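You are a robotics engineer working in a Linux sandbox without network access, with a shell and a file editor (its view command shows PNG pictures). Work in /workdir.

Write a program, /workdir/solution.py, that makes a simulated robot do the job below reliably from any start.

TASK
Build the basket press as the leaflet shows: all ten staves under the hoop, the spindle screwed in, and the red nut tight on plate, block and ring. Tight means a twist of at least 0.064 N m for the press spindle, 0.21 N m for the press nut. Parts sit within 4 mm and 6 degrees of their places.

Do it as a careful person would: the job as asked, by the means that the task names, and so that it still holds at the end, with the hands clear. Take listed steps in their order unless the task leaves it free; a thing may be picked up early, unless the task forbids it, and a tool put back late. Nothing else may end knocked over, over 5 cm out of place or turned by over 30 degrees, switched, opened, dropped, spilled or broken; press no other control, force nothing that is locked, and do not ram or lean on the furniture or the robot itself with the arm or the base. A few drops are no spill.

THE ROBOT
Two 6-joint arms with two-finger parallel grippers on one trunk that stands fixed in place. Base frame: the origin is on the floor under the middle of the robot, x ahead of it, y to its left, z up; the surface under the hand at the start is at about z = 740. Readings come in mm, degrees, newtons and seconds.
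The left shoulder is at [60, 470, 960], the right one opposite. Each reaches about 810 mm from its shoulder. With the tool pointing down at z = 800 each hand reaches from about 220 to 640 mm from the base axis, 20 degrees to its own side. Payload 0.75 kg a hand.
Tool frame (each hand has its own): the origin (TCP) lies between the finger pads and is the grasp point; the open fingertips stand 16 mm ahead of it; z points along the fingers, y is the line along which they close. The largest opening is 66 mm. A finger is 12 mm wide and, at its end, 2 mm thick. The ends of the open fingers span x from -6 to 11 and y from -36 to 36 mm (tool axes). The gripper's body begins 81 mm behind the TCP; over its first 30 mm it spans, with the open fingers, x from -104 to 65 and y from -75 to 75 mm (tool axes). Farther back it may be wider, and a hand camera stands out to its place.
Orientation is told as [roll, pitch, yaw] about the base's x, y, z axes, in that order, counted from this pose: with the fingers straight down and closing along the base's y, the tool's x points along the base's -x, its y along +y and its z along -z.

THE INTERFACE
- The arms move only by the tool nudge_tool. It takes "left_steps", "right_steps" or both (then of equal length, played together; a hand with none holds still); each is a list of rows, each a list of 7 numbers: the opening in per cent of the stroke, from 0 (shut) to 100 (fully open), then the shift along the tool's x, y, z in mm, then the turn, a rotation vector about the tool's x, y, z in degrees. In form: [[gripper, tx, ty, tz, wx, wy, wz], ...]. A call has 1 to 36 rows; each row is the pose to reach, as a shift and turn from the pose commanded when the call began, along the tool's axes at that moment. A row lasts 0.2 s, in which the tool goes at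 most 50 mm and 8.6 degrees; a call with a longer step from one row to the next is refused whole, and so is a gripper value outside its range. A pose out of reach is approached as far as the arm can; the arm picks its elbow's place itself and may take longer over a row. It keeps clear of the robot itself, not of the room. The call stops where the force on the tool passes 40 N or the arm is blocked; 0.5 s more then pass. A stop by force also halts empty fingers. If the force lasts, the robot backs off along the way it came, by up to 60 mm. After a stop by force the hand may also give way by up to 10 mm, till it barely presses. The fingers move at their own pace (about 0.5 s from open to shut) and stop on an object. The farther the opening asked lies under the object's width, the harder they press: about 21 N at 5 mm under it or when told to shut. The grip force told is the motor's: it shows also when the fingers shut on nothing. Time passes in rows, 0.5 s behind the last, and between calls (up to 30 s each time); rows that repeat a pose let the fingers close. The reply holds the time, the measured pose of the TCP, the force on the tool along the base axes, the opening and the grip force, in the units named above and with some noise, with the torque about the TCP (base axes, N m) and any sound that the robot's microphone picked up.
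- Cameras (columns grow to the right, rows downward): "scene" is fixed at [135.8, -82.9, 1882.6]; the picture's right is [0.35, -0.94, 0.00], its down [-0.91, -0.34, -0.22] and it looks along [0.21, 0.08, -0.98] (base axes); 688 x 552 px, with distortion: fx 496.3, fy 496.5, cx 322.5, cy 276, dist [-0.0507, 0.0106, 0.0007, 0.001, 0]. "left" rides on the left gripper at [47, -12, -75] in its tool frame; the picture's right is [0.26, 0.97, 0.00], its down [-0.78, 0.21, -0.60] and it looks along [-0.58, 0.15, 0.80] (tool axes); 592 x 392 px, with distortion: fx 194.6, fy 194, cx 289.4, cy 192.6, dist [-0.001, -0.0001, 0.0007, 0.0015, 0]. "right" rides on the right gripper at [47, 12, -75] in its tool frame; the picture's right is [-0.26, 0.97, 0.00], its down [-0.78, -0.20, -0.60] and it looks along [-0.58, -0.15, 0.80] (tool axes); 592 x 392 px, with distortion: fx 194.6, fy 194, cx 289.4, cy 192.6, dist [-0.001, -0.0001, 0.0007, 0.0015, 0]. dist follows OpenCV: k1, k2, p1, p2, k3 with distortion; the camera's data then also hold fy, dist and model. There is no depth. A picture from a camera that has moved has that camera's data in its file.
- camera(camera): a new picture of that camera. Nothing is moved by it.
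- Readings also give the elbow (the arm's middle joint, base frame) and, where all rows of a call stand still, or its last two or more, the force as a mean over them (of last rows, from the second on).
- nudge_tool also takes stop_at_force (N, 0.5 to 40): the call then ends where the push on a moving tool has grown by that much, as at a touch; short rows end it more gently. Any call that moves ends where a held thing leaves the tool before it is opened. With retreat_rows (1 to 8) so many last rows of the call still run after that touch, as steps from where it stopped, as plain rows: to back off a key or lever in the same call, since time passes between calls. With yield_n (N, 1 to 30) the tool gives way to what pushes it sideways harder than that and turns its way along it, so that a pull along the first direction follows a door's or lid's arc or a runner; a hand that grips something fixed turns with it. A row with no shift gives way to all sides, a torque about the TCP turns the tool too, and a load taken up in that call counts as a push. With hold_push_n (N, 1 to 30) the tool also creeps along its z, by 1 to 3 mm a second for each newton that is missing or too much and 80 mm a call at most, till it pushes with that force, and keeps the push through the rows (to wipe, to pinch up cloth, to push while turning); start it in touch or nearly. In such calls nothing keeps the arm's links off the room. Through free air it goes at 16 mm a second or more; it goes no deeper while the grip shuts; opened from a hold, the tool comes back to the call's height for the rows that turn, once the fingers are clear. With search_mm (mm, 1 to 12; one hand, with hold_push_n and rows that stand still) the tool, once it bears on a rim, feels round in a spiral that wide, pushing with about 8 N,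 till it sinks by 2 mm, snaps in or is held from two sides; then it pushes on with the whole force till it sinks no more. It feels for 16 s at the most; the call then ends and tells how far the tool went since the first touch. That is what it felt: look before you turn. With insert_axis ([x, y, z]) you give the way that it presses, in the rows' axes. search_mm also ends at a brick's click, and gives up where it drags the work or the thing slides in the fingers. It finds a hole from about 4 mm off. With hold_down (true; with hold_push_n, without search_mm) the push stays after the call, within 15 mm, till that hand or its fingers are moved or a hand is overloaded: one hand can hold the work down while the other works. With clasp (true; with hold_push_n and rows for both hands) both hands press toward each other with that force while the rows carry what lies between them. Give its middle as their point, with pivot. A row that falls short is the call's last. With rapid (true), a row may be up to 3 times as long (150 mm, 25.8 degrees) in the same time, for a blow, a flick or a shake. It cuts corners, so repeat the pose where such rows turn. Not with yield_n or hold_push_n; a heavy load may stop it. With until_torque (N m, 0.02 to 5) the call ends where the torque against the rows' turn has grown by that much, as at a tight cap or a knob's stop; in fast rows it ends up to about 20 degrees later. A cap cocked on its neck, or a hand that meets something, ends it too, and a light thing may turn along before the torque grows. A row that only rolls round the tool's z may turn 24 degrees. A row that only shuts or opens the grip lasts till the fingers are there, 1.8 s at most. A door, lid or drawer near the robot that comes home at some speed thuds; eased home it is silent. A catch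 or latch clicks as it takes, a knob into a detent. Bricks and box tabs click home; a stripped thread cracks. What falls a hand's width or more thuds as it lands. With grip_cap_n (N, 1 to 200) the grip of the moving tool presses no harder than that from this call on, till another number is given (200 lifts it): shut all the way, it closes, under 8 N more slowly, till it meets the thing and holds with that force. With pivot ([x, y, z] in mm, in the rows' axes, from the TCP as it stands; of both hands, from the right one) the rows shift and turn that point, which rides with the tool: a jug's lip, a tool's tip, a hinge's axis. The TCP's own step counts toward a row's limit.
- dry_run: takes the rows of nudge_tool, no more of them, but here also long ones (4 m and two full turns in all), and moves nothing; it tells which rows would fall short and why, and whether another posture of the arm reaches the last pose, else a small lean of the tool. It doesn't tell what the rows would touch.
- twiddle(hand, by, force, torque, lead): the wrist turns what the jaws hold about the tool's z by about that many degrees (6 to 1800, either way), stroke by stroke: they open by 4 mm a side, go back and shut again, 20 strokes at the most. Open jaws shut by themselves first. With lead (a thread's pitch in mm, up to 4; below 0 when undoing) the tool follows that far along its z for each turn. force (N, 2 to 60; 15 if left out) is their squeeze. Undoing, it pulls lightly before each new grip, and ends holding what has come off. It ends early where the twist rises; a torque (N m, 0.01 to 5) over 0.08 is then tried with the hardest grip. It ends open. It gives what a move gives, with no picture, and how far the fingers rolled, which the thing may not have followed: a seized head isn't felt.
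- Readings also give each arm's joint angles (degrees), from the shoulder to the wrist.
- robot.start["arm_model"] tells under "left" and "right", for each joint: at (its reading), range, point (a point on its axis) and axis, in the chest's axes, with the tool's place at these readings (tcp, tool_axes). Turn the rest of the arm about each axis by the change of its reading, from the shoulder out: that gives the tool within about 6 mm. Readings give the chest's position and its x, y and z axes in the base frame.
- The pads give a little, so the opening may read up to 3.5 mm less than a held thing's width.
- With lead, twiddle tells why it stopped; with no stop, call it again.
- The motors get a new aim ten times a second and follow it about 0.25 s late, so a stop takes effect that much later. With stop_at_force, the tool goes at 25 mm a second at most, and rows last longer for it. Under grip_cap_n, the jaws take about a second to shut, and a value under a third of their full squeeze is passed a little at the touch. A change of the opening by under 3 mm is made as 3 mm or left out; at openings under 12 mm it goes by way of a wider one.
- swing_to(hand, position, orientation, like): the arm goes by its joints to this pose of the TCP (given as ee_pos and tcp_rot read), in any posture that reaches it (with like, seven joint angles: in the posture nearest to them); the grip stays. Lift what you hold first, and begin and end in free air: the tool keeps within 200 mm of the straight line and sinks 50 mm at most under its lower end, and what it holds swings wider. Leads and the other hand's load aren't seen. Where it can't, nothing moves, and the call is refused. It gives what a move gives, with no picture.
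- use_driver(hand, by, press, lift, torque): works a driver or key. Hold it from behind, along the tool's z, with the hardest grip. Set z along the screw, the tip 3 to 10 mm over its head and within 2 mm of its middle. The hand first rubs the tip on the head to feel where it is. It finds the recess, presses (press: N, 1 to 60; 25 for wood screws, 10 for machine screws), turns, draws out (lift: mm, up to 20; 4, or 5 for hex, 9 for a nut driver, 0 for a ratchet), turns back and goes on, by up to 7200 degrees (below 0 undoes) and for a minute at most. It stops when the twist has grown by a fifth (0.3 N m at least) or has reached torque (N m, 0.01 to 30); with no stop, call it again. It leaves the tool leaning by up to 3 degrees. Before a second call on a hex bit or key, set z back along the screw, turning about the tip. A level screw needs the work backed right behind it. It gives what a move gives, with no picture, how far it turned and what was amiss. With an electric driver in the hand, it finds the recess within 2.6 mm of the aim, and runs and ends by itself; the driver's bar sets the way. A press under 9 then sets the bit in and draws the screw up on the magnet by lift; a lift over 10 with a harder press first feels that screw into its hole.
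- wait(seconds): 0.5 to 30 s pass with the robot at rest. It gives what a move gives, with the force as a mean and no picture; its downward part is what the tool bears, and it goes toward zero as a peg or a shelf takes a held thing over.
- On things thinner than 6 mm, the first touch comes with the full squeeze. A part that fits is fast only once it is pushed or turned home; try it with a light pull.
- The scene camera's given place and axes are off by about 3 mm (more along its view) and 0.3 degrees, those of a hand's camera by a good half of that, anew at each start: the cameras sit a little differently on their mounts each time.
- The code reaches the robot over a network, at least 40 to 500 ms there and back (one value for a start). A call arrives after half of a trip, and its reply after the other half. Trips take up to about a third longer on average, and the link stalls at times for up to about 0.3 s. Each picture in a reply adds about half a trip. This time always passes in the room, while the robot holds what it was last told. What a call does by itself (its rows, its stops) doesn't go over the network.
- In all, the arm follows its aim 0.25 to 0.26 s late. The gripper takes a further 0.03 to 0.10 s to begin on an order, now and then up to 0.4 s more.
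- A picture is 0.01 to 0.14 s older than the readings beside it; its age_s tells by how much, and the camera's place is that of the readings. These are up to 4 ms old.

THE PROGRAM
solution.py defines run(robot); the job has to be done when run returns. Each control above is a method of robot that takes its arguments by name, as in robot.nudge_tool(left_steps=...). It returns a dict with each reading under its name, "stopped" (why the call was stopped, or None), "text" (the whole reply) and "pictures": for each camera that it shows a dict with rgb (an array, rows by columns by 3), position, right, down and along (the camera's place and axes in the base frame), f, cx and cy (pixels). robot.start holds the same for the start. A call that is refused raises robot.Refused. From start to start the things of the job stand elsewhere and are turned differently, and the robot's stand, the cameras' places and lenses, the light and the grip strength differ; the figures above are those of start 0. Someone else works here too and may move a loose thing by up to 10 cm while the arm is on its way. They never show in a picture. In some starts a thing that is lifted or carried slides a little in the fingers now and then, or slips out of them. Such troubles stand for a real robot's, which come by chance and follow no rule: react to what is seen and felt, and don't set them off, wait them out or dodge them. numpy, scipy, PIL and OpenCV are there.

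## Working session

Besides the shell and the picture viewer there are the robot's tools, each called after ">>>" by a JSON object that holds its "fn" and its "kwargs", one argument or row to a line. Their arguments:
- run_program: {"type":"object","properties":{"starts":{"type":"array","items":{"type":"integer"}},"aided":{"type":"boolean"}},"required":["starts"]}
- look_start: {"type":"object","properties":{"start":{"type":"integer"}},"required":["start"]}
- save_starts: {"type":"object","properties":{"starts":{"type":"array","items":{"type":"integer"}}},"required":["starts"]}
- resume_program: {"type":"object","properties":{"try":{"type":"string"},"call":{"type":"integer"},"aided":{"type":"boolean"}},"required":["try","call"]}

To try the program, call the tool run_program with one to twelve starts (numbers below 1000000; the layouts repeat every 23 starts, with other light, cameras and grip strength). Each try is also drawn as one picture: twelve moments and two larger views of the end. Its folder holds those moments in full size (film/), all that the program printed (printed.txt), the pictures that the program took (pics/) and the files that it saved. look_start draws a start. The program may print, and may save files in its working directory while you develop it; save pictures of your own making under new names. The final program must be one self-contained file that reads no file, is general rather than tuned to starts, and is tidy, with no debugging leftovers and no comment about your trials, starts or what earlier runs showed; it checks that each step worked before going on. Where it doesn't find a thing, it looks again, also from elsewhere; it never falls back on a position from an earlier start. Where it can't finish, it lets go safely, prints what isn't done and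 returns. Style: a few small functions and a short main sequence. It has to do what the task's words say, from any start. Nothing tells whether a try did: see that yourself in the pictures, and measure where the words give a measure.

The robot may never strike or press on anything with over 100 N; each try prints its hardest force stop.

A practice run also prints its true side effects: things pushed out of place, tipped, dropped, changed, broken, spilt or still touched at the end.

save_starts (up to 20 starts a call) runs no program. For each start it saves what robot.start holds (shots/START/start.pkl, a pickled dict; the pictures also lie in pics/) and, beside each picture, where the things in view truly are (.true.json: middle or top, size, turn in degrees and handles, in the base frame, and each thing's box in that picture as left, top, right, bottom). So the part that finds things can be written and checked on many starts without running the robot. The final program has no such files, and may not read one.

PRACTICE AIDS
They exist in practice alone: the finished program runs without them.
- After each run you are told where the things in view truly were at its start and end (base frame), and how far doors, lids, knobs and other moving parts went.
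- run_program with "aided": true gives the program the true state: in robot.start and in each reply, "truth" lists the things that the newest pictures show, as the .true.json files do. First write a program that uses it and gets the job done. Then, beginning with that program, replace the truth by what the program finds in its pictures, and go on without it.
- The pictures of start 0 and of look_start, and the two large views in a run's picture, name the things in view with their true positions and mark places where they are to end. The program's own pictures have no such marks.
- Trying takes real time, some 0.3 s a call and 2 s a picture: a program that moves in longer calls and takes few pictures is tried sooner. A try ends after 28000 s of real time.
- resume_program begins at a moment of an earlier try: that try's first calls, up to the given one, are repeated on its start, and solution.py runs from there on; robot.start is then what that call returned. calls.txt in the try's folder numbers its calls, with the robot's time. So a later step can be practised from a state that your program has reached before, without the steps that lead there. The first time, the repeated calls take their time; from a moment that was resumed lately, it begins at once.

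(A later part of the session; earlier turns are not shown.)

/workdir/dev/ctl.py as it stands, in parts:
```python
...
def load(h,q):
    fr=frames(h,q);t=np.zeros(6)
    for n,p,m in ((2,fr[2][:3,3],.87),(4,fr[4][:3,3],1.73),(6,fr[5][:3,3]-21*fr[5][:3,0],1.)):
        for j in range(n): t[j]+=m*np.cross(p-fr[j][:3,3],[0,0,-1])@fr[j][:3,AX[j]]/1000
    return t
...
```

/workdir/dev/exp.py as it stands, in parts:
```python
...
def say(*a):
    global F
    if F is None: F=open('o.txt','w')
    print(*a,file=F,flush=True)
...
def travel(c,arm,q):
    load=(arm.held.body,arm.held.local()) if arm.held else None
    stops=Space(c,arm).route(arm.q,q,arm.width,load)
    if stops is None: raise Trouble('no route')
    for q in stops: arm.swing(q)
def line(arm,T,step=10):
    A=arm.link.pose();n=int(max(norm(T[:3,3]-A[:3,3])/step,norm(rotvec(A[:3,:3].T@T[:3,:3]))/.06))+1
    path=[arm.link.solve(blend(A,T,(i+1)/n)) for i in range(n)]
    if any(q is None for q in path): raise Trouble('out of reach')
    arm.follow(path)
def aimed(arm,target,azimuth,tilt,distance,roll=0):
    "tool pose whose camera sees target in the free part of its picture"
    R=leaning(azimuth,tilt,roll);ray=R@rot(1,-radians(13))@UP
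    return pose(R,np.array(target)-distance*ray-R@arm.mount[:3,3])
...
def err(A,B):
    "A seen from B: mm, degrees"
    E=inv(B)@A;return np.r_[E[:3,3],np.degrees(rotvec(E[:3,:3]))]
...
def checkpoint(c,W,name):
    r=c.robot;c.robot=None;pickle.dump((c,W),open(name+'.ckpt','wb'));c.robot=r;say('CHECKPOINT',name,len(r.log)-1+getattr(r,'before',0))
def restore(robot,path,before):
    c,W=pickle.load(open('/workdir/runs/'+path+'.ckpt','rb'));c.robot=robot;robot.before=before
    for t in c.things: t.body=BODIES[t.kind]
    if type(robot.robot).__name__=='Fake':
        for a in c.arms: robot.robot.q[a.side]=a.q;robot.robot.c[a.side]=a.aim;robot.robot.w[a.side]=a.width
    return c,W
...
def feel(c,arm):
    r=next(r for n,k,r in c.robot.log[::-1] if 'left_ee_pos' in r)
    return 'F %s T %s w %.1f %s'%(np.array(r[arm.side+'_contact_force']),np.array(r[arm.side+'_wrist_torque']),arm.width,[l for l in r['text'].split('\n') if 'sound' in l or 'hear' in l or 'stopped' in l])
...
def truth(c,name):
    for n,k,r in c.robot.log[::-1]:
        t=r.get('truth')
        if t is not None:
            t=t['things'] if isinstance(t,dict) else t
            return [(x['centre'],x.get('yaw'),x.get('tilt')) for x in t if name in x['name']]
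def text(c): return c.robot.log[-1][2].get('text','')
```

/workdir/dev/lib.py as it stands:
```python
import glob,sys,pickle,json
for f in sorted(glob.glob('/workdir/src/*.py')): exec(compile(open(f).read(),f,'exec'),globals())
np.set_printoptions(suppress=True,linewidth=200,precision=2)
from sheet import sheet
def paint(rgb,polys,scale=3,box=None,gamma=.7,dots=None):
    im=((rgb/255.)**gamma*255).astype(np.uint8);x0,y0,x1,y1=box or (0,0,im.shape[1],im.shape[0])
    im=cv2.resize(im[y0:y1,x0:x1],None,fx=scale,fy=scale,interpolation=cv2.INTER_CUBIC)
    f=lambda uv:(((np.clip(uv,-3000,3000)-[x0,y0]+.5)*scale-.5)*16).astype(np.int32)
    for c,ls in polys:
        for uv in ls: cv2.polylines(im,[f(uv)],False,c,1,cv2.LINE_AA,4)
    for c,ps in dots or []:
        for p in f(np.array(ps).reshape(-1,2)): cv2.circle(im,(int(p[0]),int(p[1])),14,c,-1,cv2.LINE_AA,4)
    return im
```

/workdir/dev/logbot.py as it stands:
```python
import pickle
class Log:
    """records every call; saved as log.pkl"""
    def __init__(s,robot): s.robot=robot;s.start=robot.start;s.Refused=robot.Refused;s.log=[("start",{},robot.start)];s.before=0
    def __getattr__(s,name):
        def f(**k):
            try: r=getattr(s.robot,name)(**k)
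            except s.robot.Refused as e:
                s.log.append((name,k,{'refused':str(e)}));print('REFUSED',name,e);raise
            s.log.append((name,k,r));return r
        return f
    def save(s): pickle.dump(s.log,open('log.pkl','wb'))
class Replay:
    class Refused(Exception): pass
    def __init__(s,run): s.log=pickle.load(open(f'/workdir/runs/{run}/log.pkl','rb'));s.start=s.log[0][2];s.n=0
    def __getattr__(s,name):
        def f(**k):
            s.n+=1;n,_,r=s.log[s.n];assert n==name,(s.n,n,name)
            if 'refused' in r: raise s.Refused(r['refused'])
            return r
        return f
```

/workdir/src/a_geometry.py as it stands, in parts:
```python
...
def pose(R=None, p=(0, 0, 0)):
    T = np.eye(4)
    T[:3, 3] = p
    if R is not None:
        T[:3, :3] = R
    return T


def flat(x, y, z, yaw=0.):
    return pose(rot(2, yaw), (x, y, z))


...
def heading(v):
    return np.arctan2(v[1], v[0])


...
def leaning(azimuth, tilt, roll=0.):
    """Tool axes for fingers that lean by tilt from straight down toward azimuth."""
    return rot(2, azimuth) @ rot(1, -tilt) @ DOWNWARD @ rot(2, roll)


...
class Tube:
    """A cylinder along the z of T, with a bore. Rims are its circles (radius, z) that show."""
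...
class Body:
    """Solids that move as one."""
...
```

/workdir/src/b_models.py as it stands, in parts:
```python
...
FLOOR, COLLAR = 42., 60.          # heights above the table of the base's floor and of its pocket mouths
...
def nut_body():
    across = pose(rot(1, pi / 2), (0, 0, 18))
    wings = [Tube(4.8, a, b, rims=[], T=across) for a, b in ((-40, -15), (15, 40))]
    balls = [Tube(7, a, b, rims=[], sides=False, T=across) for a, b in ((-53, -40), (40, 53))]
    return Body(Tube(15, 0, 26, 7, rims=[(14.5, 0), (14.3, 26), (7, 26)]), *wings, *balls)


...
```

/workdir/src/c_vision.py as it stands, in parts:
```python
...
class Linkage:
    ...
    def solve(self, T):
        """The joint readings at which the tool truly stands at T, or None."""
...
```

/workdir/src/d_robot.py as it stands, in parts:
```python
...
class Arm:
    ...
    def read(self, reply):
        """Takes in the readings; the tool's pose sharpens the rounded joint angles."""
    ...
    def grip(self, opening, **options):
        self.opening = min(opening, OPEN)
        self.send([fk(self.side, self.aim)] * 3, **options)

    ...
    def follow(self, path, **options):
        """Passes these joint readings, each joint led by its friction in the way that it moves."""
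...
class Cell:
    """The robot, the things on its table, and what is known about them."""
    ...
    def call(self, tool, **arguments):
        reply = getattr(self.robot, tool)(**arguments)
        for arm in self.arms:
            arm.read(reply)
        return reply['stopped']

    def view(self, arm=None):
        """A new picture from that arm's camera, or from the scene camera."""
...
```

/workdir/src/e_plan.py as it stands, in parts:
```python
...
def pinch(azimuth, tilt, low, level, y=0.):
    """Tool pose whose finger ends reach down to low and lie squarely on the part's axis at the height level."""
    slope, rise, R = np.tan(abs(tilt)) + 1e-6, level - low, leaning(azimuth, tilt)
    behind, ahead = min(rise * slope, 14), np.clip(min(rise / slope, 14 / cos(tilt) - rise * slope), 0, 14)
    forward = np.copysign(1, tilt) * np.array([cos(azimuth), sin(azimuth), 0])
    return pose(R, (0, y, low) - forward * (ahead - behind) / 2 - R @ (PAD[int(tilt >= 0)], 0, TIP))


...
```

View /workdir/view/a.png

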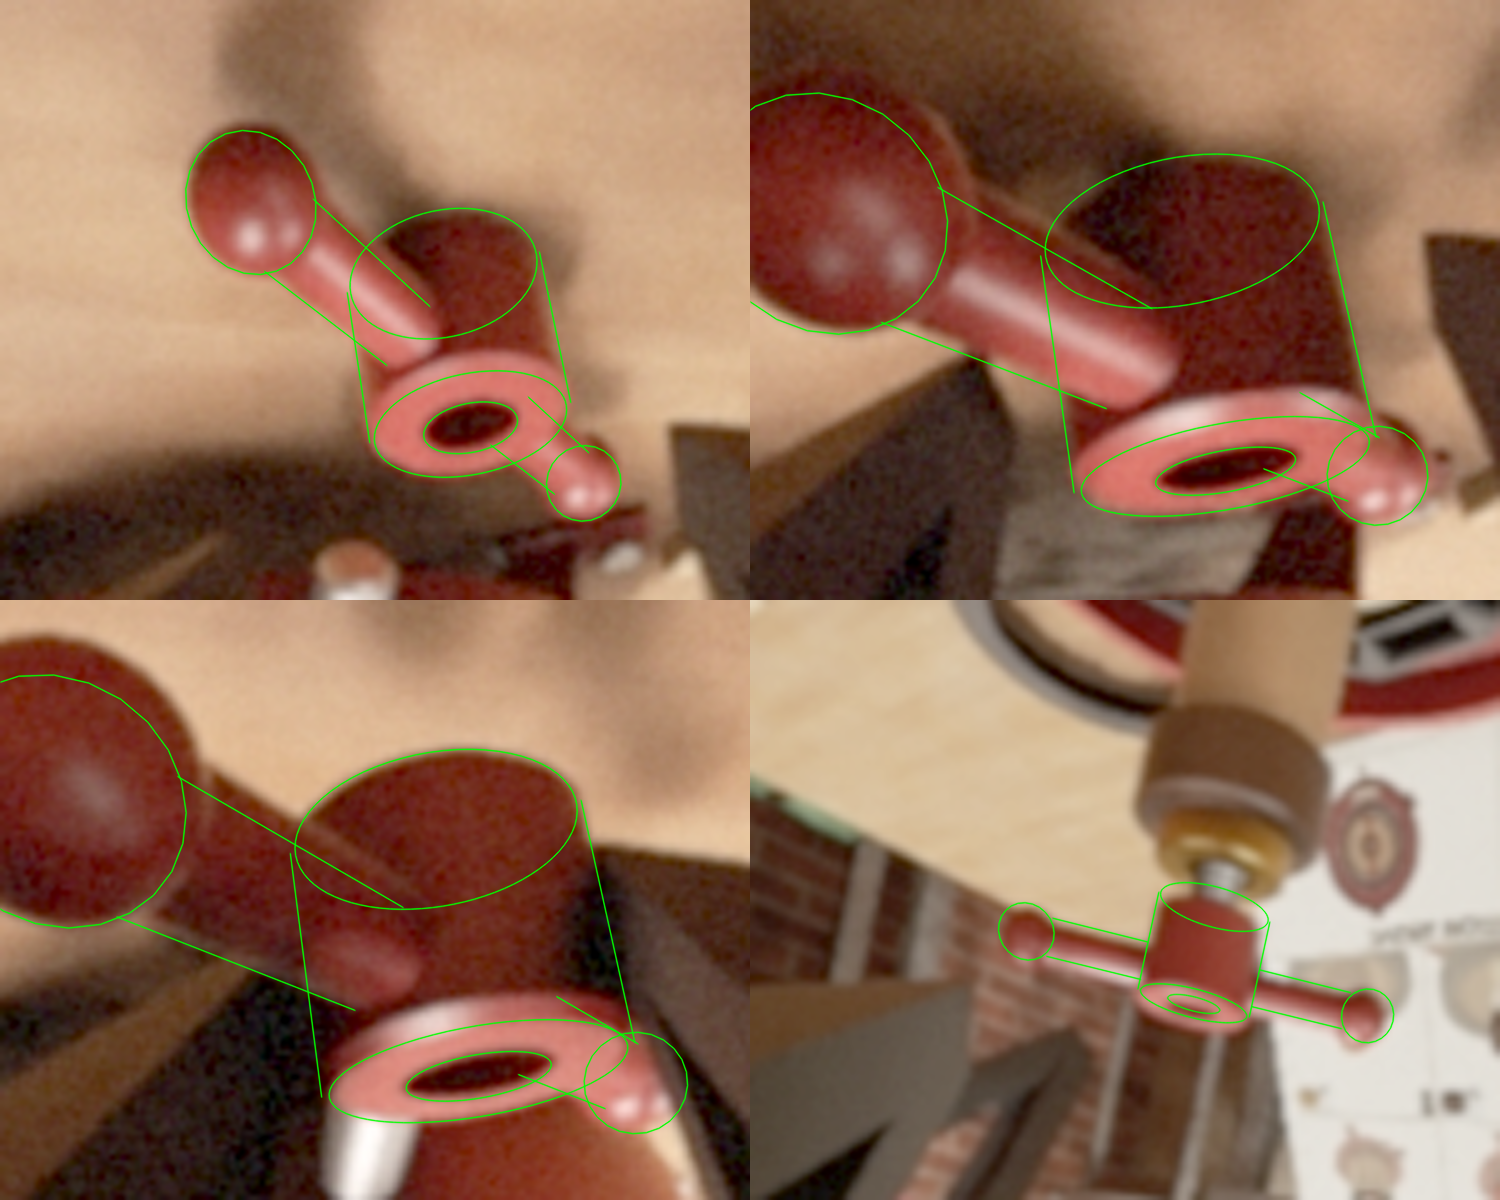

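```bash
cd /workdir && python3 - <<'EOF'
s=open('src/b_models.py').read()
s=s.replace("(0, 0, 18))","(0, 0, 17.5))").replace("Tube(4.8, a, b","Tube(5, a, b").replace("Tube(7, a, b, rims=[], sides=False, T=across) for a, b in ((-53, -40), (40, 53))","Tube(7.3, a, b, rims=[], sides=False, T=across) for a, b in ((-53, -39), (39, 53))").replace("rims=[(14.5, 0), (14.3, 26), (7, 26)]","rims=[(14.7, .3), (15, 24.5), (13.6, 26), (7, 26)]")
open('src/b_models.py','w').write(s)
EOF
cat > solution.py <<'EOF'
import sys;sys.path.insert(0,'/workdir/dev')
from exp import *
def run(robot):
    robot=Log(robot)
    try:
        c,W=restore(robot,'024_start0/started',299);L,R=c.arms;s=W['spindle'];base=W['base'];t=W['nut']
        travel(c,R,R.link.solve(aimed(R,(543,37,900),radians(60),radians(60),300)))
        L.grip(0);z0=FLOOR+131;r=37
        at=lambda a,dz=0:base.pose()@flat(r*cos(radians(a)),r*sin(radians(a)),max(z0-4*(240-a)/360,FLOOR+120)+dz)@pinch(radians(-42),radians(40),7,17.5)
        travel(c,L,L.link.solve(at(285,40)));line(L,at(285));a=285
        def crank(b,step=10,**k):
            nonlocal a
            n=int(abs(a-b)/step+.99);L.follow([L.link.solve(at(a+(b-a)*(i+1)/n)) for i in range(n)],**k);a=b
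            e=L.link.pose()[:3,3]-at(a)[:3,3];tan=np.array([sin(radians(a)),-cos(radians(a)),0]);rad=np.array([cos(radians(a)),sin(radians(a)),0])
            F=np.array(c.robot.log[-1][2]['left_contact_force'])
            say(a,'lag %.1f out %.1f z %.1f Ft %.1f'%(-e@tan,e@rad,e[2],-F@tan),feel(c,L),truth(c,'nut'),truth(c,'spindle'))
        c.view(R)
        for b in range(195,-620,-90): crank(b)
        checkpoint(c,W,'near')
        try:
            for b in range(a-15,-1000,-15): crank(b,5)
        except Trouble as e: say(e,text(c),truth(c,'nut'))
    finally: robot.save()
EOF
python3 dev/fake.py && grep -v fit /tmp/fake/o.txt | cut -c1-150 | head -12
```

```text
calls 40 pics 1 sim 71.20000000000002 cpu 0.6939249038696289
195 lag -0.0 out -0.0 z 0.1 Ft 0.0 F [0 0 0] T [0 0 0] w 10.0 [] None None
105 lag -0.0 out -0.0 z -0.0 Ft 0.0 F [0 0 0] T [0 0 0] w 10.0 [] None None
15 lag -0.0 out 0.0 z -0.0 Ft 0.0 F [0 0 0] T [0 0 0] w 10.0 [] None None
-75 lag -0.0 out -0.0 z 0.1 Ft 0.0 F [0 0 0] T [0 0 0] w 10.0 [] None None
-165 lag -0.0 out -0.0 z 0.1 Ft 0.0 F [0 0 0] T [0 0 0] w 10.0 [] None None
-255 lag -0.0 out -0.0 z -0.0 Ft 0.0 F [0 0 0] T [0 0 0] w 10.0 [] None None
-345 lag -0.0 out 0.0 z -0.0 Ft 0.0 F [0 0 0] T [0 0 0] w 10.0 [] None None
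-435 lag -0.0 out -0.0 z 0.1 Ft 0.0 F [0 0 0] T [0 0 0] w 10.0 [] None None
-525 lag -0.0 out -0.0 z 0.1 Ft 0.0 F [0 0 0] T [0 0 0] w 10.0 [] None None
-615 lag -0.0 out -0.0 z -0.0 Ft 0.0 F [0 0 0] T [0 0 0] w 10.0 [] None None
CHECKPOINT near 315
-630 lag -0.0 out -0.0 z -0.0 Ft 0.0 F [0 0 0] T [0 0 0] w 10.0 [] None None
```

>>> {"fn": "resume_program", "kwargs": {
  "try": "024_start0",
  "call": 299,
  "aided": true
}}

```text
start 0: the program ran to its end; ended at 551 s after 41 calls; force stops 0; side effects: bp nut is still touched; picture: runs/025_start0/film.png
truly, at the start (base frame, mm): oak stave middle [404.0, 340.0, 800.0], turned -91.0 degrees; oak stave middle [404.0, 298.0, 800.0], turned -91.0 degrees; oak stave middle [403.0, 256.0, 800.0], turned -91.0 degrees; oak stave middle [403.0, 214.0, 800.0], turned -91.0 degrees; oak stave middle [402.0, 172.0, 800.0], turned -91.0 degrees; oak stave middle [484.0, 340.0, 800.0], turned -91.0 degrees; oak stave middle [484.0, 298.0, 800.0], turned -91.0 degrees; oak stave middle [483.0, 256.0, 800.0], turned -91.0 degrees; oak stave middle [483.0, 214.0, 800.0], turned -91.0 degrees; oak stave middle [482.0, 172.0, 800.0], turned -91.0 degrees; basket hoop middle [598.0, -126.0, 749.0], turned -75.0 degrees; press plate middle [739.0, -366.0, 784.0], turned -80.0 degrees; pressure block middle [306.0, -347.0, 751.0], turned -99.0 degrees; thrust ring middle [333.0, -151.0, 745.0], turned -152.0 degrees; press spindle middle [482.0, -315.0, 819.0], turned -93.0 degrees; press nut middle [407.0, 50.0, 753.0], turned 139.0 degrees
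truly, at the end (base frame, mm): oak stave middle [404.0, 340.0, 800.0], turned -91.0 degrees; oak stave middle [404.0, 298.0, 800.0], turned -91.0 degrees; oak stave middle [403.0, 256.0, 800.0], turned -91.0 degrees; oak stave middle [403.0, 214.0, 800.0], turned -91.0 degrees; oak stave middle [402.0, 172.0, 800.0], turned -91.0 degrees; oak stave middle [484.0, 340.0, 800.0], turned -91.0 degrees; oak stave middle [484.0, 298.0, 800.0], turned -91.0 degrees; oak stave middle [483.0, 256.0, 800.0], turned -91.0 degrees; oak stave middle [483.0, 214.0, 800.0], turned -91.0 degrees; oak stave middle [482.0, 172.0, 800.0], turned -91.0 degrees; basket hoop middle [598.0, -126.0, 749.0], turned -75.0 degrees; press plate middle [545.0, 34.0, 826.0], turned -6.0 degrees; pressure block middle [545.0, 35.0, 881.0], turned -177.0 degrees; thrust ring middle [545.0, 35.0, 897.0], turned 115.0 degrees; press spindle middle [545.0, 35.0, 845.0], turned -92.0 degrees; press nut middle [545.0, 35.0, 920.0], turned -16.0 degrees
```

```bash
cd /workdir && cut -c1-230 runs/025_start0/o.txt | sed 's/545.0, 35.0, //g'; tail -3 runs/025_start0/printed.txt
```

```text
195 lag 1.3 out -1.1 z 5.4 Ft 6.8 F [ 4.6 -5.8  2.1] T [ 0.1   0.04 -0.03] w 0.0 [] [([926.0], 81.0, 0)] [([845.0], -92.0, 0)]
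105 lag 3.5 out -2.0 z -0.3 Ft 3.7 F [-4.7  3.1 -0.8] T [-0.09 -0.07  0.  ] w 0.0 [] [([925.0], -2.0, 0)] [([845.0], -92.0, 0)]
15 lag 0.8 out 0.3 z -1.1 Ft 5.6 F [-5.4  4.3 -0.1] T [-0.08 -0.06 -0.01] w 0.0 [] [([925.0], -93.0, 0)] [([845.0], -92.0, 0)]
-75 lag 9.4 out -4.1 z 5.4 Ft 5.6 F [ 7.  -4.6  0.9] T [0.06 0.13 0.  ] w 0.0 [] [([924.0], 178.0, 0)] [([845.0], -92.0, 0)]
-165 lag 0.9 out -3.8 z 9.6 Ft 5.6 F [ 5.2 -4.4  2.2] T [ 0.12  0.03 -0.03] w 0.0 [] [([924.0], 83.0, 0)] [([845.0], -92.0, 0)]
-255 lag 2.8 out -0.7 z 0.2 Ft 4.0 F [-5.   3.2  0.4] T [-0.02 -0.12 -0.01] w 0.0 [] [([923.0], -2.0, 0)] [([845.0], -92.0, 0)]
-345 lag 1.0 out -0.4 z -0.5 Ft 5.3 F [-3.9  4.4 -0.4] T [-0.1  -0.07 -0.05] w 0.0 [] [([923.0], -93.0, 0)] [([845.0], -92.0, 0)]
-435 lag 9.5 out -2.6 z 6.2 Ft 5.7 F [ 7.  -4.   0.8] T [ 0.11  0.06 -0.06] w 0.0 [] [([922.0], 177.0, 0)] [([845.0], -92.0, 0)]
-525 lag 1.6 out -3.3 z 9.9 Ft 6.0 F [ 6.  -4.6  2.3] T [ 0.11  0.02 -0.02] w 0.0 [] [([922.0], 80.0, 0)] [([845.0], -92.0, 0)]
-615 lag 3.6 out -2.2 z 0.8 Ft 2.9 F [-3.9  3.2 -0.2] T [-0.02 -0.11 -0.02] w 0.0 [] [([922.0], -1.0, 0)] [([845.0], -92.0, 0)]
CHECKPOINT near 315
-630 lag 2.5 out -1.7 z 0.1 Ft 5.0 F [-5.   2.9 -0.2] T [-0.04 -0.11  0.01] w 0.0 [] [([921.0], -18.0, 0)] [([845.0], -92.0, 0)]
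-645 lag 2.1 out -2.1 z -0.8 Ft 6.3 F [-5.9  2.3  0.1] T [-0.06 -0.1   0.  ] w 0.0 [] [([921.0], -33.0, 0)] [([845.0], -92.0, 0)]
-660 lag 1.1 out -0.9 z -1.6 Ft 6.5 F [-5.5  3.5  0.2] T [-0.05 -0.1   0.03] w 0.0 [] [([921.0], -48.0, 0)] [([845.0], -92.0, 0)]
-675 lag 0.7 out 0.4 z -1.3 Ft 6.1 F [-4.2  4.4  0.3] T [-0.09 -0.03  0.02] w 0.0 [] [([921.0], -64.0, 0)] [([845.0], -92.0, 0)]
-690 lag 0.4 out -0.6 z -1.2 Ft 6.3 F [-4.2  4.8 -0.7] T [-0.08 -0.08  0.01] w 0.0 [] [([921.0], -80.0, 0)] [([845.0], -92.0, 0)]
-705 lag 0.5 out 0.6 z -1.6 Ft 6.1 F [-5.7  4.8 -0.3] T [-0.11 -0.06  0.02] w 0.0 [] [([921.0], -94.0, 0)] [([845.0], -92.0, 0)]
-720 lag 5.2 out 3.6 z -0.4 Ft 5.2 F [-4.8  5.2  0.5] T [-0.07 -0.06 -0.03] w 0.0 [] [([921.0], -102.0, 0)] [([845.0], -92.0, 0)]
-735 lag 10.6 out 5.2 z 2.0 Ft 3.4 F [-3.   4.3  0.3] T [-0.11 -0.04 -0.02] w 0.0 [] [([921.0], -109.0, 0)] [([845.0], -92.0, 0)]
-750 lag 14.8 out 3.8 z 3.6 Ft 3.9 F [-2.2  5.8  0.9] T [-0.09  0.   -0.06] w 0.0 [] [([921.0], -117.0, 0)] [([845.0], -92.0, 0)]
-765 lag 15.6 out 0.4 z 4.2 Ft 2.1 F [0.9 2.  3.2] T [ 0.03  0.12 -0.04] w 0.0 [] [([921.0], -137.0, 0)] [([845.0], -92.0, 0)]
-780 lag 9.4 out -1.0 z 6.1 Ft 2.8 F [ 5.3 -3.6  1.4] T [0.   0.06 0.01] w 0.0 [] [([921.0], -170.0, 0)] [([845.0], -92.0, 0)]
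-795 lag 10.9 out -3.8 z 8.1 Ft 6.1 F [ 7.7 -5.2  0.8] T [0.1  0.11 0.  ] w 0.0 [] [([921.0], 179.0, 0)] [([845.0], -92.0, 0)]
-810 lag 8.0 out -4.8 z 11.0 Ft 6.2 F [ 6.2 -4.9  3.3] T [ 0.07  0.14 -0.03] w 0.0 [] [([921.0], 166.0, 0)] [([845.0], -92.0, 0)]
-825 lag 6.2 out -5.3 z 10.6 Ft 7.1 F [ 6.5 -3.1  2.1] T [ 0.07  0.07 -0.01] w 0.0 [] [([920.0], 149.0, 0)] [([845.0], -92.0, 0)]
-840 lag 5.1 out -6.6 z 10.7 Ft 8.8 F [ 7.2 -5.1  3. ] T [ 0.07  0.08 -0.01] w 0.0 [] [([920.0], 131.0, 0)] [([845.0], -92.0, 0)]
-855 lag 3.3 out -6.9 z 10.9 Ft 8.1 F [ 7.5 -3.9  2.5] T [ 0.1   0.03 -0.06] w 0.0 [] [([920.0], 109.0, 0)] [([845.0], -92.0, 0)]
-870 lag 1.2 out -5.6 z 10.6 Ft 7.3 F [ 6.3 -4.8  1.7] T [ 0.11  0.07 -0.05] w 0.0 [] [([920.0], 91.0, 0)] [([845.0], -92.0, 0)]
-885 lag 2.2 out -3.1 z 9.7 Ft 5.5 F [ 4.1 -4.6  2.3] T [ 0.14  0.07 -0.03] w 0.0 [] [([920.0], 79.0, 0)] [([845.0], -92.0, 0)]
-900 lag 1.5 out -3.3 z 9.5 Ft 6.7 F [ 7.  -6.7  1.8] T [ 0.12  0.07 -0.07] w 0.0 [] [([920.0], 65.0, 0)] [([845.0], -92.0, 0)]
-915 lag 2.0 out -4.4 z 10.6 Ft 5.8 F [ 8.6 -8.3  1.7] T [ 0.12 -0.01 -0.04] w 0.0 [] [([920.0], 54.0, 0)] [([845.0], -92.0, 0)]
-930 lag 3.7 out -2.9 z 11.0 Ft 2.5 F [ 4.7 -5.6  2.2] T [ 0.13  0.04 -0.01] w 0.0 [] [([920.0], 44.0, 0)] [([845.0], -92.0, 0)]
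-945 lag 2.0 out -1.8 z 7.7 Ft 2.1 F [-1.4 -1.6  1.8] T [-0.03 -0.07 -0.02] w 0.0 [] [([920.0], 28.0, 0)] [([845.0], -92.0, 0)]
-960 lag 4.0 out 0.2 z -1.3 Ft 2.4 F [-4.3  2.7  1.2] T [ 0.06  0.03 -0.03] w 0.0 [] [([920.0], 16.0, 0)] [([845.0], -92.0, 0)]
-975 lag 4.0 out -2.0 z -1.1 Ft 2.6 F [-3.6  3.3 -0.4] T [-0.05 -0.09 -0.01] w 0.0 [] [([920.0], -1.0, 0)] [([845.0], -92.0, 0)]
-990 lag 4.1 out -3.7 z -1.2 Ft 5.1 F [-5.1  3.1 -1.3] T [-0.03 -0.08  0.01] w 0.0 [] [([920.0], -16.0, 0)] [([845.0], -92.0, 0)]
```

```bash
cd /workdir && cat > solution.py <<'EOF'
import sys;sys.path.insert(0,'/workdir/dev')
from exp import *
def run(robot):
    robot=Log(robot)
    try:
        c,W=restore(robot,'025_start0/near',315);L,R=c.arms;s=W['spindle'];base=W['base'];t=W['nut']
        r=38;a=-615
        at=lambda a,dz=0:base.pose()@flat(r*cos(radians(a)),r*sin(radians(a)),max(FLOOR+126.5-2*(-615-a)/360,FLOOR+120)+dz)@pinch(radians(-42),radians(35),3,17.5)
        def crank(b,step=10,**k):
            nonlocal a
            n=int(abs(a-b)/step+.99);L.follow([L.link.solve(at(a+(b-a)*(i+1)/n)) for i in range(n)],**k);a=b
            e=L.link.pose()[:3,3]-at(a)[:3,3];tan=np.array([sin(radians(a)),-cos(radians(a)),0]);rad=np.array([cos(radians(a)),sin(radians(a)),0])
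            F=np.array(c.robot.log[-1][2]['left_contact_force'])
            say(a,(a+180)%360-180,'lag %.1f out %.1f z %.1f Ft %.1f'%(-e@tan,e@rad,e[2],-F@tan),feel(c,L),truth(c,'nut'),truth(c,'spindle'))
        c.view(R)
        for b in range(-705,-1700,-90): crank(b)
        checkpoint(c,W,'near')
        try:
            for b in range(a-15,-2200,-15): crank(b,5)
        except Trouble as e: say(e,text(c),truth(c,'nut'))
    finally: robot.save()
EOF
python3 dev/fake.py && grep -v fit /tmp/fake/o.txt | cut -c1-150 | tail -2
```

```text
calls 45 pics 1 sim 77.80000000000003 cpu 0.6514434814453125
-2175 -15 lag -0.0 out 0.0 z -0.0 Ft 0.0 F [0 0 0] T [0 0 0] w 10.0 [] None None
-2190 -30 lag -0.0 out 0.0 z -0.0 Ft 0.0 F [0 0 0] T [0 0 0] w 10.0 [] None None
```

>>> {"fn": "resume_program", "kwargs": {
  "try": "025_start0",
  "call": 315,
  "aided": true
}}

```text
start 0: the program ran to its end; ended at 589 s after 43 calls; force stops 1, the hardest at 40 N; side effects: bp nut is still touched; picture: runs/026_start0/film.png
truly, at the start (base frame, mm): oak stave middle [404.0, 340.0, 800.0], turned -91.0 degrees; oak stave middle [404.0, 298.0, 800.0], turned -91.0 degrees; oak stave middle [403.0, 256.0, 800.0], turned -91.0 degrees; oak stave middle [403.0, 214.0, 800.0], turned -91.0 degrees; oak stave middle [402.0, 172.0, 800.0], turned -91.0 degrees; oak stave middle [484.0, 340.0, 800.0], turned -91.0 degrees; oak stave middle [484.0, 298.0, 800.0], turned -91.0 degrees; oak stave middle [483.0, 256.0, 800.0], turned -91.0 degrees; oak stave middle [483.0, 214.0, 800.0], turned -91.0 degrees; oak stave middle [482.0, 172.0, 800.0], turned -91.0 degrees; basket hoop middle [598.0, -126.0, 749.0], turned -75.0 degrees; press plate middle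 [739.0, -366.0, 784.0], turned -80.0 degrees; pressure block middle [306.0, -347.0, 751.0], turned -99.0 degrees; thrust ring middle [333.0, -151.0, 745.0], turned -152.0 degrees; press spindle middle [482.0, -315.0, 819.0], turned -93.0 degrees; press nut middle [407.0, 50.0, 753.0], turned 139.0 degrees
truly, at the end (base frame, mm): oak stave middle [404.0, 340.0, 800.0], turned -91.0 degrees; oak stave middle [404.0, 298.0, 800.0], turned -91.0 degrees; oak stave middle [403.0, 256.0, 800.0], turned -91.0 degrees; oak stave middle [403.0, 214.0, 800.0], turned -91.0 degrees; oak stave middle [402.0, 172.0, 800.0], turned -91.0 degrees; oak stave middle [484.0, 340.0, 800.0], turned -91.0 degrees; oak stave middle [484.0, 298.0, 800.0], turned -91.0 degrees; oak stave middle [483.0, 256.0, 800.0], turned -91.0 degrees; oak stave middle [483.0, 214.0, 800.0], turned -91.0 degrees; oak stave middle [482.0, 172.0, 800.0], turned -91.0 degrees; basket hoop middle [598.0, -126.0, 749.0], turned -75.0 degrees; press plate middle [545.0, 34.0, 826.0], turned -6.0 degrees; pressure block middle [545.0, 35.0, 881.0], turned -178.0 degrees; thrust ring middle [545.0, 35.0, 897.0], turned 113.0 degrees; press spindle middle [545.0, 35.0, 845.0], turned -92.0 degrees; press nut middle [545.0, 35.0, 915.0], turned 96.0 degrees
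```

```bash
cd /workdir && cut -c1-230 runs/026_start0/o.txt | sed 's/545.0, 35.0, //g; s/ T \[[^]]*\] w 0.0//' | head -70; tail -3 runs/026_start0/printed.txt
```

```text
-705 15 lag -0.0 out -1.9 z 0.2 Ft 5.8 F [-6.   4.4 -0.5] [] [([921.0], -98.0, 0)] [([845.0], -92.0, 0)]
-795 -75 lag 5.8 out -3.0 z 4.0 Ft 5.6 F [ 7.1 -5.   1.5] [] [([921.0], 173.0, 0)] [([845.0], -92.0, 0)]
-885 -165 lag 1.6 out -1.8 z 6.7 Ft 6.1 F [ 5.3 -4.9  0.6] [] [([920.0], 81.0, 0)] [([845.0], -92.0, 0)]
-975 105 lag 2.8 out -1.2 z 1.4 Ft 3.5 F [-4.3  2.5  0. ] [] [([920.0], -7.0, 0)] [([845.0], -92.0, 0)]
-1065 15 lag 2.1 out -0.6 z -0.9 Ft 5.8 F [-5.4  4.6 -0.3] [] [([919.0], -95.0, 0)] [([845.0], -92.0, 0)]
-1155 -75 lag 5.2 out -2.0 z 3.9 Ft 6.1 F [ 7.9 -5.8  1. ] [] [([919.0], 172.0, 0)] [([845.0], -92.0, 0)]
-1245 -165 lag 0.7 out -2.3 z 6.2 Ft 5.6 F [ 4.6 -4.6  1.2] [] [([918.0], 78.0, 0)] [([845.0], -92.0, 0)]
-1335 105 lag 3.0 out -1.5 z 0.0 Ft 4.5 F [-5.2  2.1  0.7] [] [([918.0], -7.0, 0)] [([845.0], -92.0, 0)]
-1425 15 lag 0.5 out -1.0 z -1.2 Ft 5.4 F [-5.3  4.2  0.2] [] [([917.0], -97.0, 0)] [([845.0], -92.0, 0)]
-1515 -75 lag 5.1 out -1.1 z 3.7 Ft 6.7 F [ 8.4 -5.5  0.3] [] [([917.0], 172.0, 0)] [([845.0], -92.0, 0)]
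-1605 -165 lag 1.8 out -1.6 z 6.8 Ft 5.7 F [ 4.6 -4.7  1.8] [] [([916.0], 81.0, 0)] [([845.0], -92.0, 0)]
-1695 105 lag 3.4 out -2.3 z 1.5 Ft 4.2 F [-5.2  3.1  0.6] [] [([916.0], -7.0, 0)] [([845.0], -92.0, 0)]
CHECKPOINT near 328
-1710 90 lag 2.3 out -2.3 z -0.3 Ft 5.2 F [-5.2  3.8 -0.1] [] [([916.0], -23.0, 0)] [([845.0], -92.0, 0)]
-1725 75 lag 0.8 out -0.6 z -0.7 Ft 5.0 F [-4.3  3.2 -0.1] [] [([916.0], -39.0, 0)] [([845.0], -92.0, 0)]
-1740 60 lag 1.1 out -1.2 z -1.7 Ft 6.2 F [-5.1  3.5 -0.1] [] [([916.0], -53.0, 0)] [([845.0], -92.0, 0)]
-1755 45 lag 0.9 out -0.7 z -0.9 Ft 7.3 F [-5.4  4.9 -1.7] [] [([916.0], -69.0, 0)] [([845.0], -92.0, 0)]
-1770 30 lag 0.2 out -0.3 z -0.2 Ft 6.3 F [-5.7  4.  -0.8] [] [([916.0], -83.0, 0)] [([845.0], -92.0, 0)]
-1785 15 lag -0.2 out -1.1 z -0.7 Ft 6.8 F [-6.4  5.3 -0.4] [] [([915.0], -98.0, 0)] [([845.0], -92.0, 0)]
-1800 0 lag 1.4 out 0.5 z -0.3 Ft 5.1 F [-6.   5.1 -0.5] [] [([915.0], -111.0, 0)] [([845.0], -92.0, 0)]
-1815 -15 lag 3.1 out 1.2 z 0.1 Ft 4.5 F [-6.   6.3  0.4] [] [([915.0], -121.0, 0)] [([845.0], -92.0, 0)]
-1830 -30 lag 7.3 out 2.2 z 0.9 Ft 3.4 F [-4.7  6.6 -0.1] [] [([915.0], -132.0, 0)] [([845.0], -92.0, 0)]
-1845 -45 lag 11.2 out 0.5 z -0.9 Ft 2.1 F [ 3.9 -1.   1.8] [] [([915.0], -151.0, 0)] [([845.0], -92.0, 0)]
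-1860 -60 lag 6.1 out -0.4 z 2.6 Ft 3.4 F [ 6.4 -4.2 -0.6] [] [([915.0], -172.0, 0)] [([845.0], -92.0, 0)]
-1875 -75 lag 6.3 out -2.1 z 3.8 Ft 5.5 F [ 7.1 -5.3  1.3] [] [([915.0], 174.0, 0)] [([845.0], -92.0, 0)]
-1890 -90 lag 7.5 out -4.9 z 5.1 Ft 8.3 F [ 8.3 -6.2  1.9] [] [([915.0], 163.0, 0)] [([845.0], -92.0, 0)]
-1905 -105 lag 7.4 out -7.6 z 7.4 Ft 12.1 F [10.3 -8.4  1.1] [] [([915.0], 153.0, 0)] [([845.0], -92.0, 0)]
-1920 -120 lag 7.0 out -9.7 z 8.9 Ft 15.6 F [12.3 -9.9  1.8] [] [([915.0], 142.0, 0)] [([845.0], -92.0, 0)]
-1935 -135 lag 5.7 out -8.7 z 13.7 Ft 14.9 F [12.  -9.1  2.7] [] [([915.0], 136.0, 0)] [([845.0], -92.0, 0)]
-1950 -150 lag 6.0 out -2.3 z 20.1 Ft 8.2 F [ 5.4 -6.4  4.9] [] [([915.0], 131.0, 0)] [([845.0], -92.0, 0)]
-1965 -165 lag 3.8 out 0.5 z 14.7 Ft 3.7 F [ 3.5 -2.9  5.1] [] [([915.0], 131.0, 0)] [([845.0], -92.0, 0)]
-1980 -180 lag 0.0 out -1.4 z 1.1 Ft 4.2 F [ 3.7 -4.2  0.1] [] [([915.0], 131.0, 0)] [([845.0], -92.0, 0)]
-1995 165 lag 0.9 out -0.8 z 0.5 Ft 3.9 F [ 3.9 -5.1  0.1] [] [([915.0], 131.0, 0)] [([845.0], -92.0, 0)]
-2010 150 lag -0.0 out -0.2 z 0.9 Ft 0.6 F [ 4.5 -3.3 -0.4] [] [([915.0], 131.0, 0)] [([845.0], -92.0, 0)]
-2025 135 lag -1.0 out -0.1 z 0.7 Ft -0.6 F [ 3.4 -2.6 -1.6] [] [([915.0], 131.0, 0)] [([845.0], -92.0, 0)]
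-2040 120 lag -0.3 out 1.5 z -0.0 Ft 1.6 F [-3.5  2.8  0.3] [] [([915.0], 131.0, 0)] [([845.0], -92.0, 0)]
-2055 105 lag -0.2 out 1.3 z -0.2 Ft 2.9 F [-4.   3.7 -0.5] [] [([915.0], 131.0, 0)] [([845.0], -92.0, 0)]
-2070 90 lag 0.5 out 0.4 z -0.2 Ft 4.0 F [-4.   2.1 -1.5] [] [([915.0], 131.0, 0)] [([845.0], -92.0, 0)]
-2085 75 lag 0.4 out 0.5 z -0.6 Ft 5.0 F [-4.3  3.2  0.3] [] [([915.0], 131.0, 0)] [([845.0], -92.0, 0)]
-2100 60 lag 2.7 out 0.2 z -0.8 Ft 15.6 F [-11.5  11.3   2.7] [] [([915.0], 130.0, 0)] [([845.0], -93.0, 0)]
-2115 45 lag 4.9 out -0.1 z -2.7 Ft 24.2 F [-18.8  15.4   4.4] [] [([915.0], 119.0, 0)] [([845.0], -92.0, 0)]
-2130 30 lag 6.7 out -2.2 z -2.8 Ft 30.9 F [-25.4  21.    7.5] [] [([915.0], 105.0, 0)] [([845.0], -92.0, 0)]
the left arm stopped: stopped in row 3 (left hand): the force on the tool passed its limit at 40 N (the readings are from after the stop); the commanded pose is now the measured one time: 588.8
left_ee_pos: [576.8, 53.4, 917.4]
left_tcp_rot: [0.8, -34.4, -42.7]
left_contact_force: [4.4, -2.9, -0.3]
left_wrist_torque: [0.11, 0.01, 0.02]
left_gripper_width: 0.0
left_finger_force: 0.1
left_joint angles: [38.4, 45.2, 0.0, 53.8, 2.2, 46.7, -5.2]
left_elbow: [260.1, 312.1, 1129.0]
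right_ee_pos: [450.8, -146.8, 979.8]
right_tcp_rot: [1.6, -58.3, 57.3]
right_contact_force: [0.6, -0.2, 0.0]
right_wrist_torque: [0.0, 0.0, 0.0]
right_gripper_width: 44.3
right_finger_force: 0.0
right_joint angles: [30.3, 8.0, 0.0, 115.2, 85.3, 24.3, -100.1]
right_elbow: [146.9, -418.9, 1249.0]
left joints allow a turn about the tool's z of: [170.0, -180.0]
chest position: [0.2, -0.1, 959.9]
chest axes: [[1.0, -0.0001, -0.0001], [0.0001, 1.0, 0.0], [0.0001, 0.0, 1.0]]
stops so far: 1, the hardest at 40 N
stopped in row 3 (left hand): the force on the tool passed its limit at 40 N (the readings are from after the stop); the commanded pose is now the measured one [([915.0], 96.0, 0)]
```

```bash
cd /workdir && cat > solution.py <<'EOF'
import sys;sys.path.insert(0,'/workdir/dev')
from exp import *
def run(robot):
    robot=Log(robot)
    try:
        c,W=restore(robot,'020_start0/late',129);L,R=c.arms;s=W['spindle'];base=W['base']
        s.put(flat(0,0,FLOOR-8),(.3,.3,2,.1,.1,.1),base);c.view(L)
        g=GRIPS['spindle'][5];at=lambda a:s.pose()@flat(0,0,0,a)@g.tool
        a0,a1=radians(82),radians(10)
        def arc(a,b,step=7,**k):
            n=int(abs(b-a)/radians(step))+1
            R.follow([R.link.solve(at(a+(b-a)*(i+1)/n)) for i in range(n)],**k)
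        now=lambda:heading(R.link.pose()[:3,2])-heading(base.pose()[:3,0])
        for k,tq in enumerate((.03,.04,.05,.064,.064,.064,.064,.064,.064,.08,.1,.12,.15,.064,.2,.064)):
            arc(now(),a0);e=err(R.link.pose(),at(a0))[:3];R.grip(0);msg='';t0=c.robot.log[-1][2].get('time')
            try: arc(a0,a1,5,until_torque=tq)
            except Trouble as x:
                msg=str(x)[22:200];q=R.q;c.call('wait',seconds=1);say('   drift',np.degrees(R.q-q));R.aim=R.q.copy();R.play=np.zeros(6)
            say('stroke',k,tq,e,round(np.degrees(now())),feel(c,R)[:48],truth(c,'spindle'),msg)
            q=R.q;R.grip(26);say('   open',np.degrees(R.q-q))
    finally: robot.save()
EOF
python3 dev/fake.py; tail -2 /tmp/fake/o.txt
```

```text
calls 64 pics 1 sim 154.0000000000001 cpu 1.1377432346343994
stroke 15 0.064 [ 0.   -0.02  0.01] 10 F [0 0 0] T [0 0 0] w 10.0 [] None 
   open [ 0.  0. -0. -0.  0.  0.]
```

>>> {"fn": "resume_program", "kwargs": {
  "try": "020_start0",
  "call": 129,
  "aided": true
}}

```text
start 0: the program ran to its end; ended at 397 s after 68 calls; force stops 0; side effects: none; picture: runs/027_start0/film.png
truly, at the start (base frame, mm): oak stave middle [404.0, 340.0, 800.0], turned -91.0 degrees; oak stave middle [404.0, 298.0, 800.0], turned -91.0 degrees; oak stave middle [403.0, 256.0, 800.0], turned -91.0 degrees; oak stave middle [403.0, 214.0, 800.0], turned -91.0 degrees; oak stave middle [402.0, 172.0, 800.0], turned -91.0 degrees; oak stave middle [484.0, 340.0, 800.0], turned -91.0 degrees; oak stave middle [484.0, 298.0, 800.0], turned -91.0 degrees; oak stave middle [483.0, 256.0, 800.0], turned -91.0 degrees; oak stave middle [483.0, 214.0, 800.0], turned -91.0 degrees; oak stave middle [482.0, 172.0, 800.0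], turned -91.0 degrees; basket hoop middle [598.0, -126.0, 749.0], turned -75.0 degrees; press plate middle [739.0, -366.0, 784.0], turned -80.0 degrees; pressure block middle [306.0, -347.0, 751.0], turned -99.0 degrees; thrust ring middle [333.0, -151.0, 745.0], turned -152.0 degrees; press spindle middle [482.0, -315.0, 819.0], turned -93.0 degrees; press nut middle [407.0, 50.0, 753.0], turned 139.0 degrees
truly, at the end (base frame, mm): oak stave middle [404.0, 340.0, 800.0], turned -91.0 degrees; oak stave middle [404.0, 298.0, 800.0], turned -91.0 degrees; oak stave middle [403.0, 256.0, 800.0], turned -91.0 degrees; oak stave middle [403.0, 214.0, 800.0], turned -91.0 degrees; oak stave middle [484.0, 340.0, 800.0], turned -91.0 degrees; oak stave middle [484.0, 298.0, 800.0], turned -91.0 degrees; oak stave middle [483.0, 256.0, 800.0], turned -91.0 degrees; oak stave middle [483.0, 214.0, 800.0], turned -91.0 degrees; oak stave middle [482.0, 172.0, 800.0], turned -91.0 degrees; basket hoop middle [598.0, -126.0, 749.0], turned -75.0 degrees; press plate middle [739.0, -366.0, 784.0], turned -80.0 degrees; pressure block middle [306.0, -347.0, 751.0], turned -99.0 degrees; thrust ring middle [333.0, -151.0, 745.0], turned -152.0 degrees; press spindle middle [545.0, 35.0, 845.0], turned -92.0 degrees; press nut middle [407.0, 50.0, 753.0], turned 139.0 degrees; stave holder middle [443.0, 256.0, 754.0], turned -91.0 degrees
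```

```bash
cd /workdir && cut -c1-330 runs/027_start0/o.txt | sed 's/545.0, 35.0, //g' | head -70; tail -3 runs/027_start0/printed.txt
```

```text
stroke 0 0.03 [ 1.74 -1.13 -0.83] 10 F [-1.9 -4.7 -0.4] T [0.18 0.01 0.06] w 13.0 [] [([848.0], -10.0, 0)] 
   open [ 0.03  0.08  0.06 -0.11 -0.03  0.3 ]
stroke 1 0.04 [ 2.19 -1.51 -0.41] 10 F [-0.9 -4.4 -0.5] T [0.13 0.03 0.05] w 13.0 [] [([847.0], -86.0, 0)] 
   open [ 0.02  0.07  0.07 -0.11 -0.02  0.29]
stroke 2 0.05 [ 1.36 -1.18 -0.65] 10 F [-3.1 -5.4  0. ] T [0.14 0.02 0.08] w 13.1 [] [([847.0], -158.0, 0)] 
   open [ 0.02  0.09 -0.22 -0.01  0.28  0.  ]
stroke 3 0.064 [ 2.51 -1.45 -0.76] 10 F [-4.  -5.4 -0.9] T [0.15 0.09 0.04] w 13.1 [] [([846.0], 132.0, 0)] 
   open [ 0.05  0.16 -0.15 -0.06  0.2   0.28]
stroke 4 0.064 [ 1.97 -0.89 -0.48] 10 F [-1.2 -5.   0.4] T [0.17 0.07 0.05] w 13.0 [] [([846.0], 57.0, 0)] 
   open [ 0.02  0.1   0.01 -0.11 -0.    0.28]
stroke 5 0.064 [ 1.9  -0.63 -1.02] 10 F [-2.7 -3.4 -0.3] T [0.03 0.07 0.1 ] w 13.1 [] [([845.0], -22.0, 0)] 
   open [ 0.01  0.02 -0.   -0.36  0.01  0.33]
stroke 6 0.064 [ 1.94 -1.18 -0.93] 10 F [-2.  -5.3  0.4] T [0.09 0.05 0.2 ] w 13.1 [] [([845.0], -87.0, 0)] 
   open [ 0.04  0.38 -0.82 -0.09  0.76  0.37]
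stroke 7 0.064 [ 2.66 -1.77 -0.19] 10 F [-3.5 -5.4 -0.2] T [0.11 0.04 0.13] w 13.1 [] [([845.0], -93.0, 0)] 
   open [ 0.01  0.51 -1.29  0.57  0.75 -0.04]
   drift [-0.02  0.05 -0.1   0.02  0.11 -0.09]
stroke 8 0.064 [ 2.33 -2.56 -0.52] 70 F [-0.6  1.  -3.1] T [ 0.13 -0.02 -0.05] w 12.8  [([845.0], -92.0, 0)]  stopped in row 3 (right hand): the torque grew by the amount asked; the commanded pose is now the measured one
   open [-0.01  0.02 -0.02  0.72  0.31 -1.72]
stroke 9 0.08 [-13.19  -3.43 -10.11] 12 F [ 3.4 -0.1 -0.6] T [ 0.14 -0.08  0.14] w 10.9  [([845.0], -92.0, 0)] 
   open [ 0.55  0.33 -0.89  0.29  1.61  0.11]
stroke 10 0.1 [-13.43  -3.9  -10.42] 12 F [ 4.3  1.1 -2.4] T [ 0.11 -0.09  0.15] w 10.9  [([845.0], -92.0, 0)] 
   open [-0.02  0.09 -0.2   0.08  0.18  0.  ]
stroke 11 0.12 [-12.68  -4.22 -11.03] 11 F [ 3.3  0.5 -1.6] T [ 0.15 -0.16  0.18] w 10.9  [([845.0], -92.0, 0)] 
   open [ 0.57  0.07 -0.11 -0.08  0.48  0.47]
stroke 12 0.15 [-12.8   -3.79  -9.6 ] 12 F [ 3.9  0.5 -2. ] T [ 0.11 -0.09  0.19] w 10.9  [([845.0], -92.0, 0)] 
   open [ 0.04  0.06 -0.05 -0.27  0.11  0.39]
   drift [-0.01  0.03 -0.04  0.03  0.07 -0.09]
stroke 13 0.064 [-12.72  -3.93 -10.71] 69 F [ 2.2  3.4 -3.8] T [ 0.15 -0.06 -0.09] w 12.7  [([845.0], -92.0, 0)]  stopped in row 4 (right hand): the torque grew by the amount asked; the commanded pose is now the measured one
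   open [ 0.    0.05 -0.09 -0.22  0.04  0.08]
stroke 14 0.2 [-13.66  -3.23 -10.32] 11 F [ 2.2  0.1 -1.4] T [ 0.15 -0.13  0.15] w 10.8  [([845.0], -92.0, 0)] 
   open [ 0.63  0.27 -0.49 -0.09  0.86  0.48]
   drift [-0.01  0.05 -0.07  0.09  0.02 -0.09]
stroke 15 0.064 [-13.01  -3.37  -9.19] 58 F [ 3.6  3.8 -2.9] T [ 0.09 -0.05 -0.01] w 10.9  [([845.0], -92.0, 0)]  stopped in row 6 (right hand): the torque grew by the amount asked; the commanded pose is now the measured one
   open [-0.01  0.   -0.05 -0.32  0.19  0.07]
```

```bash
cd /workdir && python3 - <<'EOF'
import pickle,numpy as np
z=[]
for s in range(40):
    r=pickle.load(open(f'shots/{s}/start.pkl','rb'));z.append(r['left_ee_pos']+r['right_ee_pos'])
z=np.array(z);print(z.min(0),z.max(0))
EOF
cat > solution.py <<'EOF'
import sys;sys.path.insert(0,'/workdir/dev')
from exp import *
STATIONS=[(350,360,-5),(450,360,22),(450,100,22),(350,100,-5)]
def run(robot):
    robot=Log(robot)
    try:
        c=Cell(robot);c.fences=[(Body(box((200,900),(-700,900),(TABLE,915))),np.eye(4))]
        for a in sorted(c.arms,key=lambda a:-abs(a.link.pose()[1,3])): travel(c,a,REST[a.side])
        c.view()
        for a in c.arms:
            sign=np.sign(SHOULDER[a.side][1])
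            for x,y,t in STATIONS:
                travel(c,a,a.link.solve(pose(leaning(radians(-8)*sign,radians(t)),(x,y*sign,985))));c.view(a)
            travel(c,a,REST[a.side])
    finally: robot.save()
EOF
for s in 0 1 2 3 4 5 6 7 8 9 10 11 12 13 14 15 16 17 18 19 20 21 22; do python3 dev/fake.py $s 2>&1 | tail -1; done | sort | cut -c1-40 | uniq -c | head -30
```

```text
[ 231.3   79.3  972.5  269.3 -217.7  971.2] [ 454.1  783.9 1104.8  356.7   28.6 1082.3]
     23 calls 12 pics 9 sim 29.999999999999996 c
```

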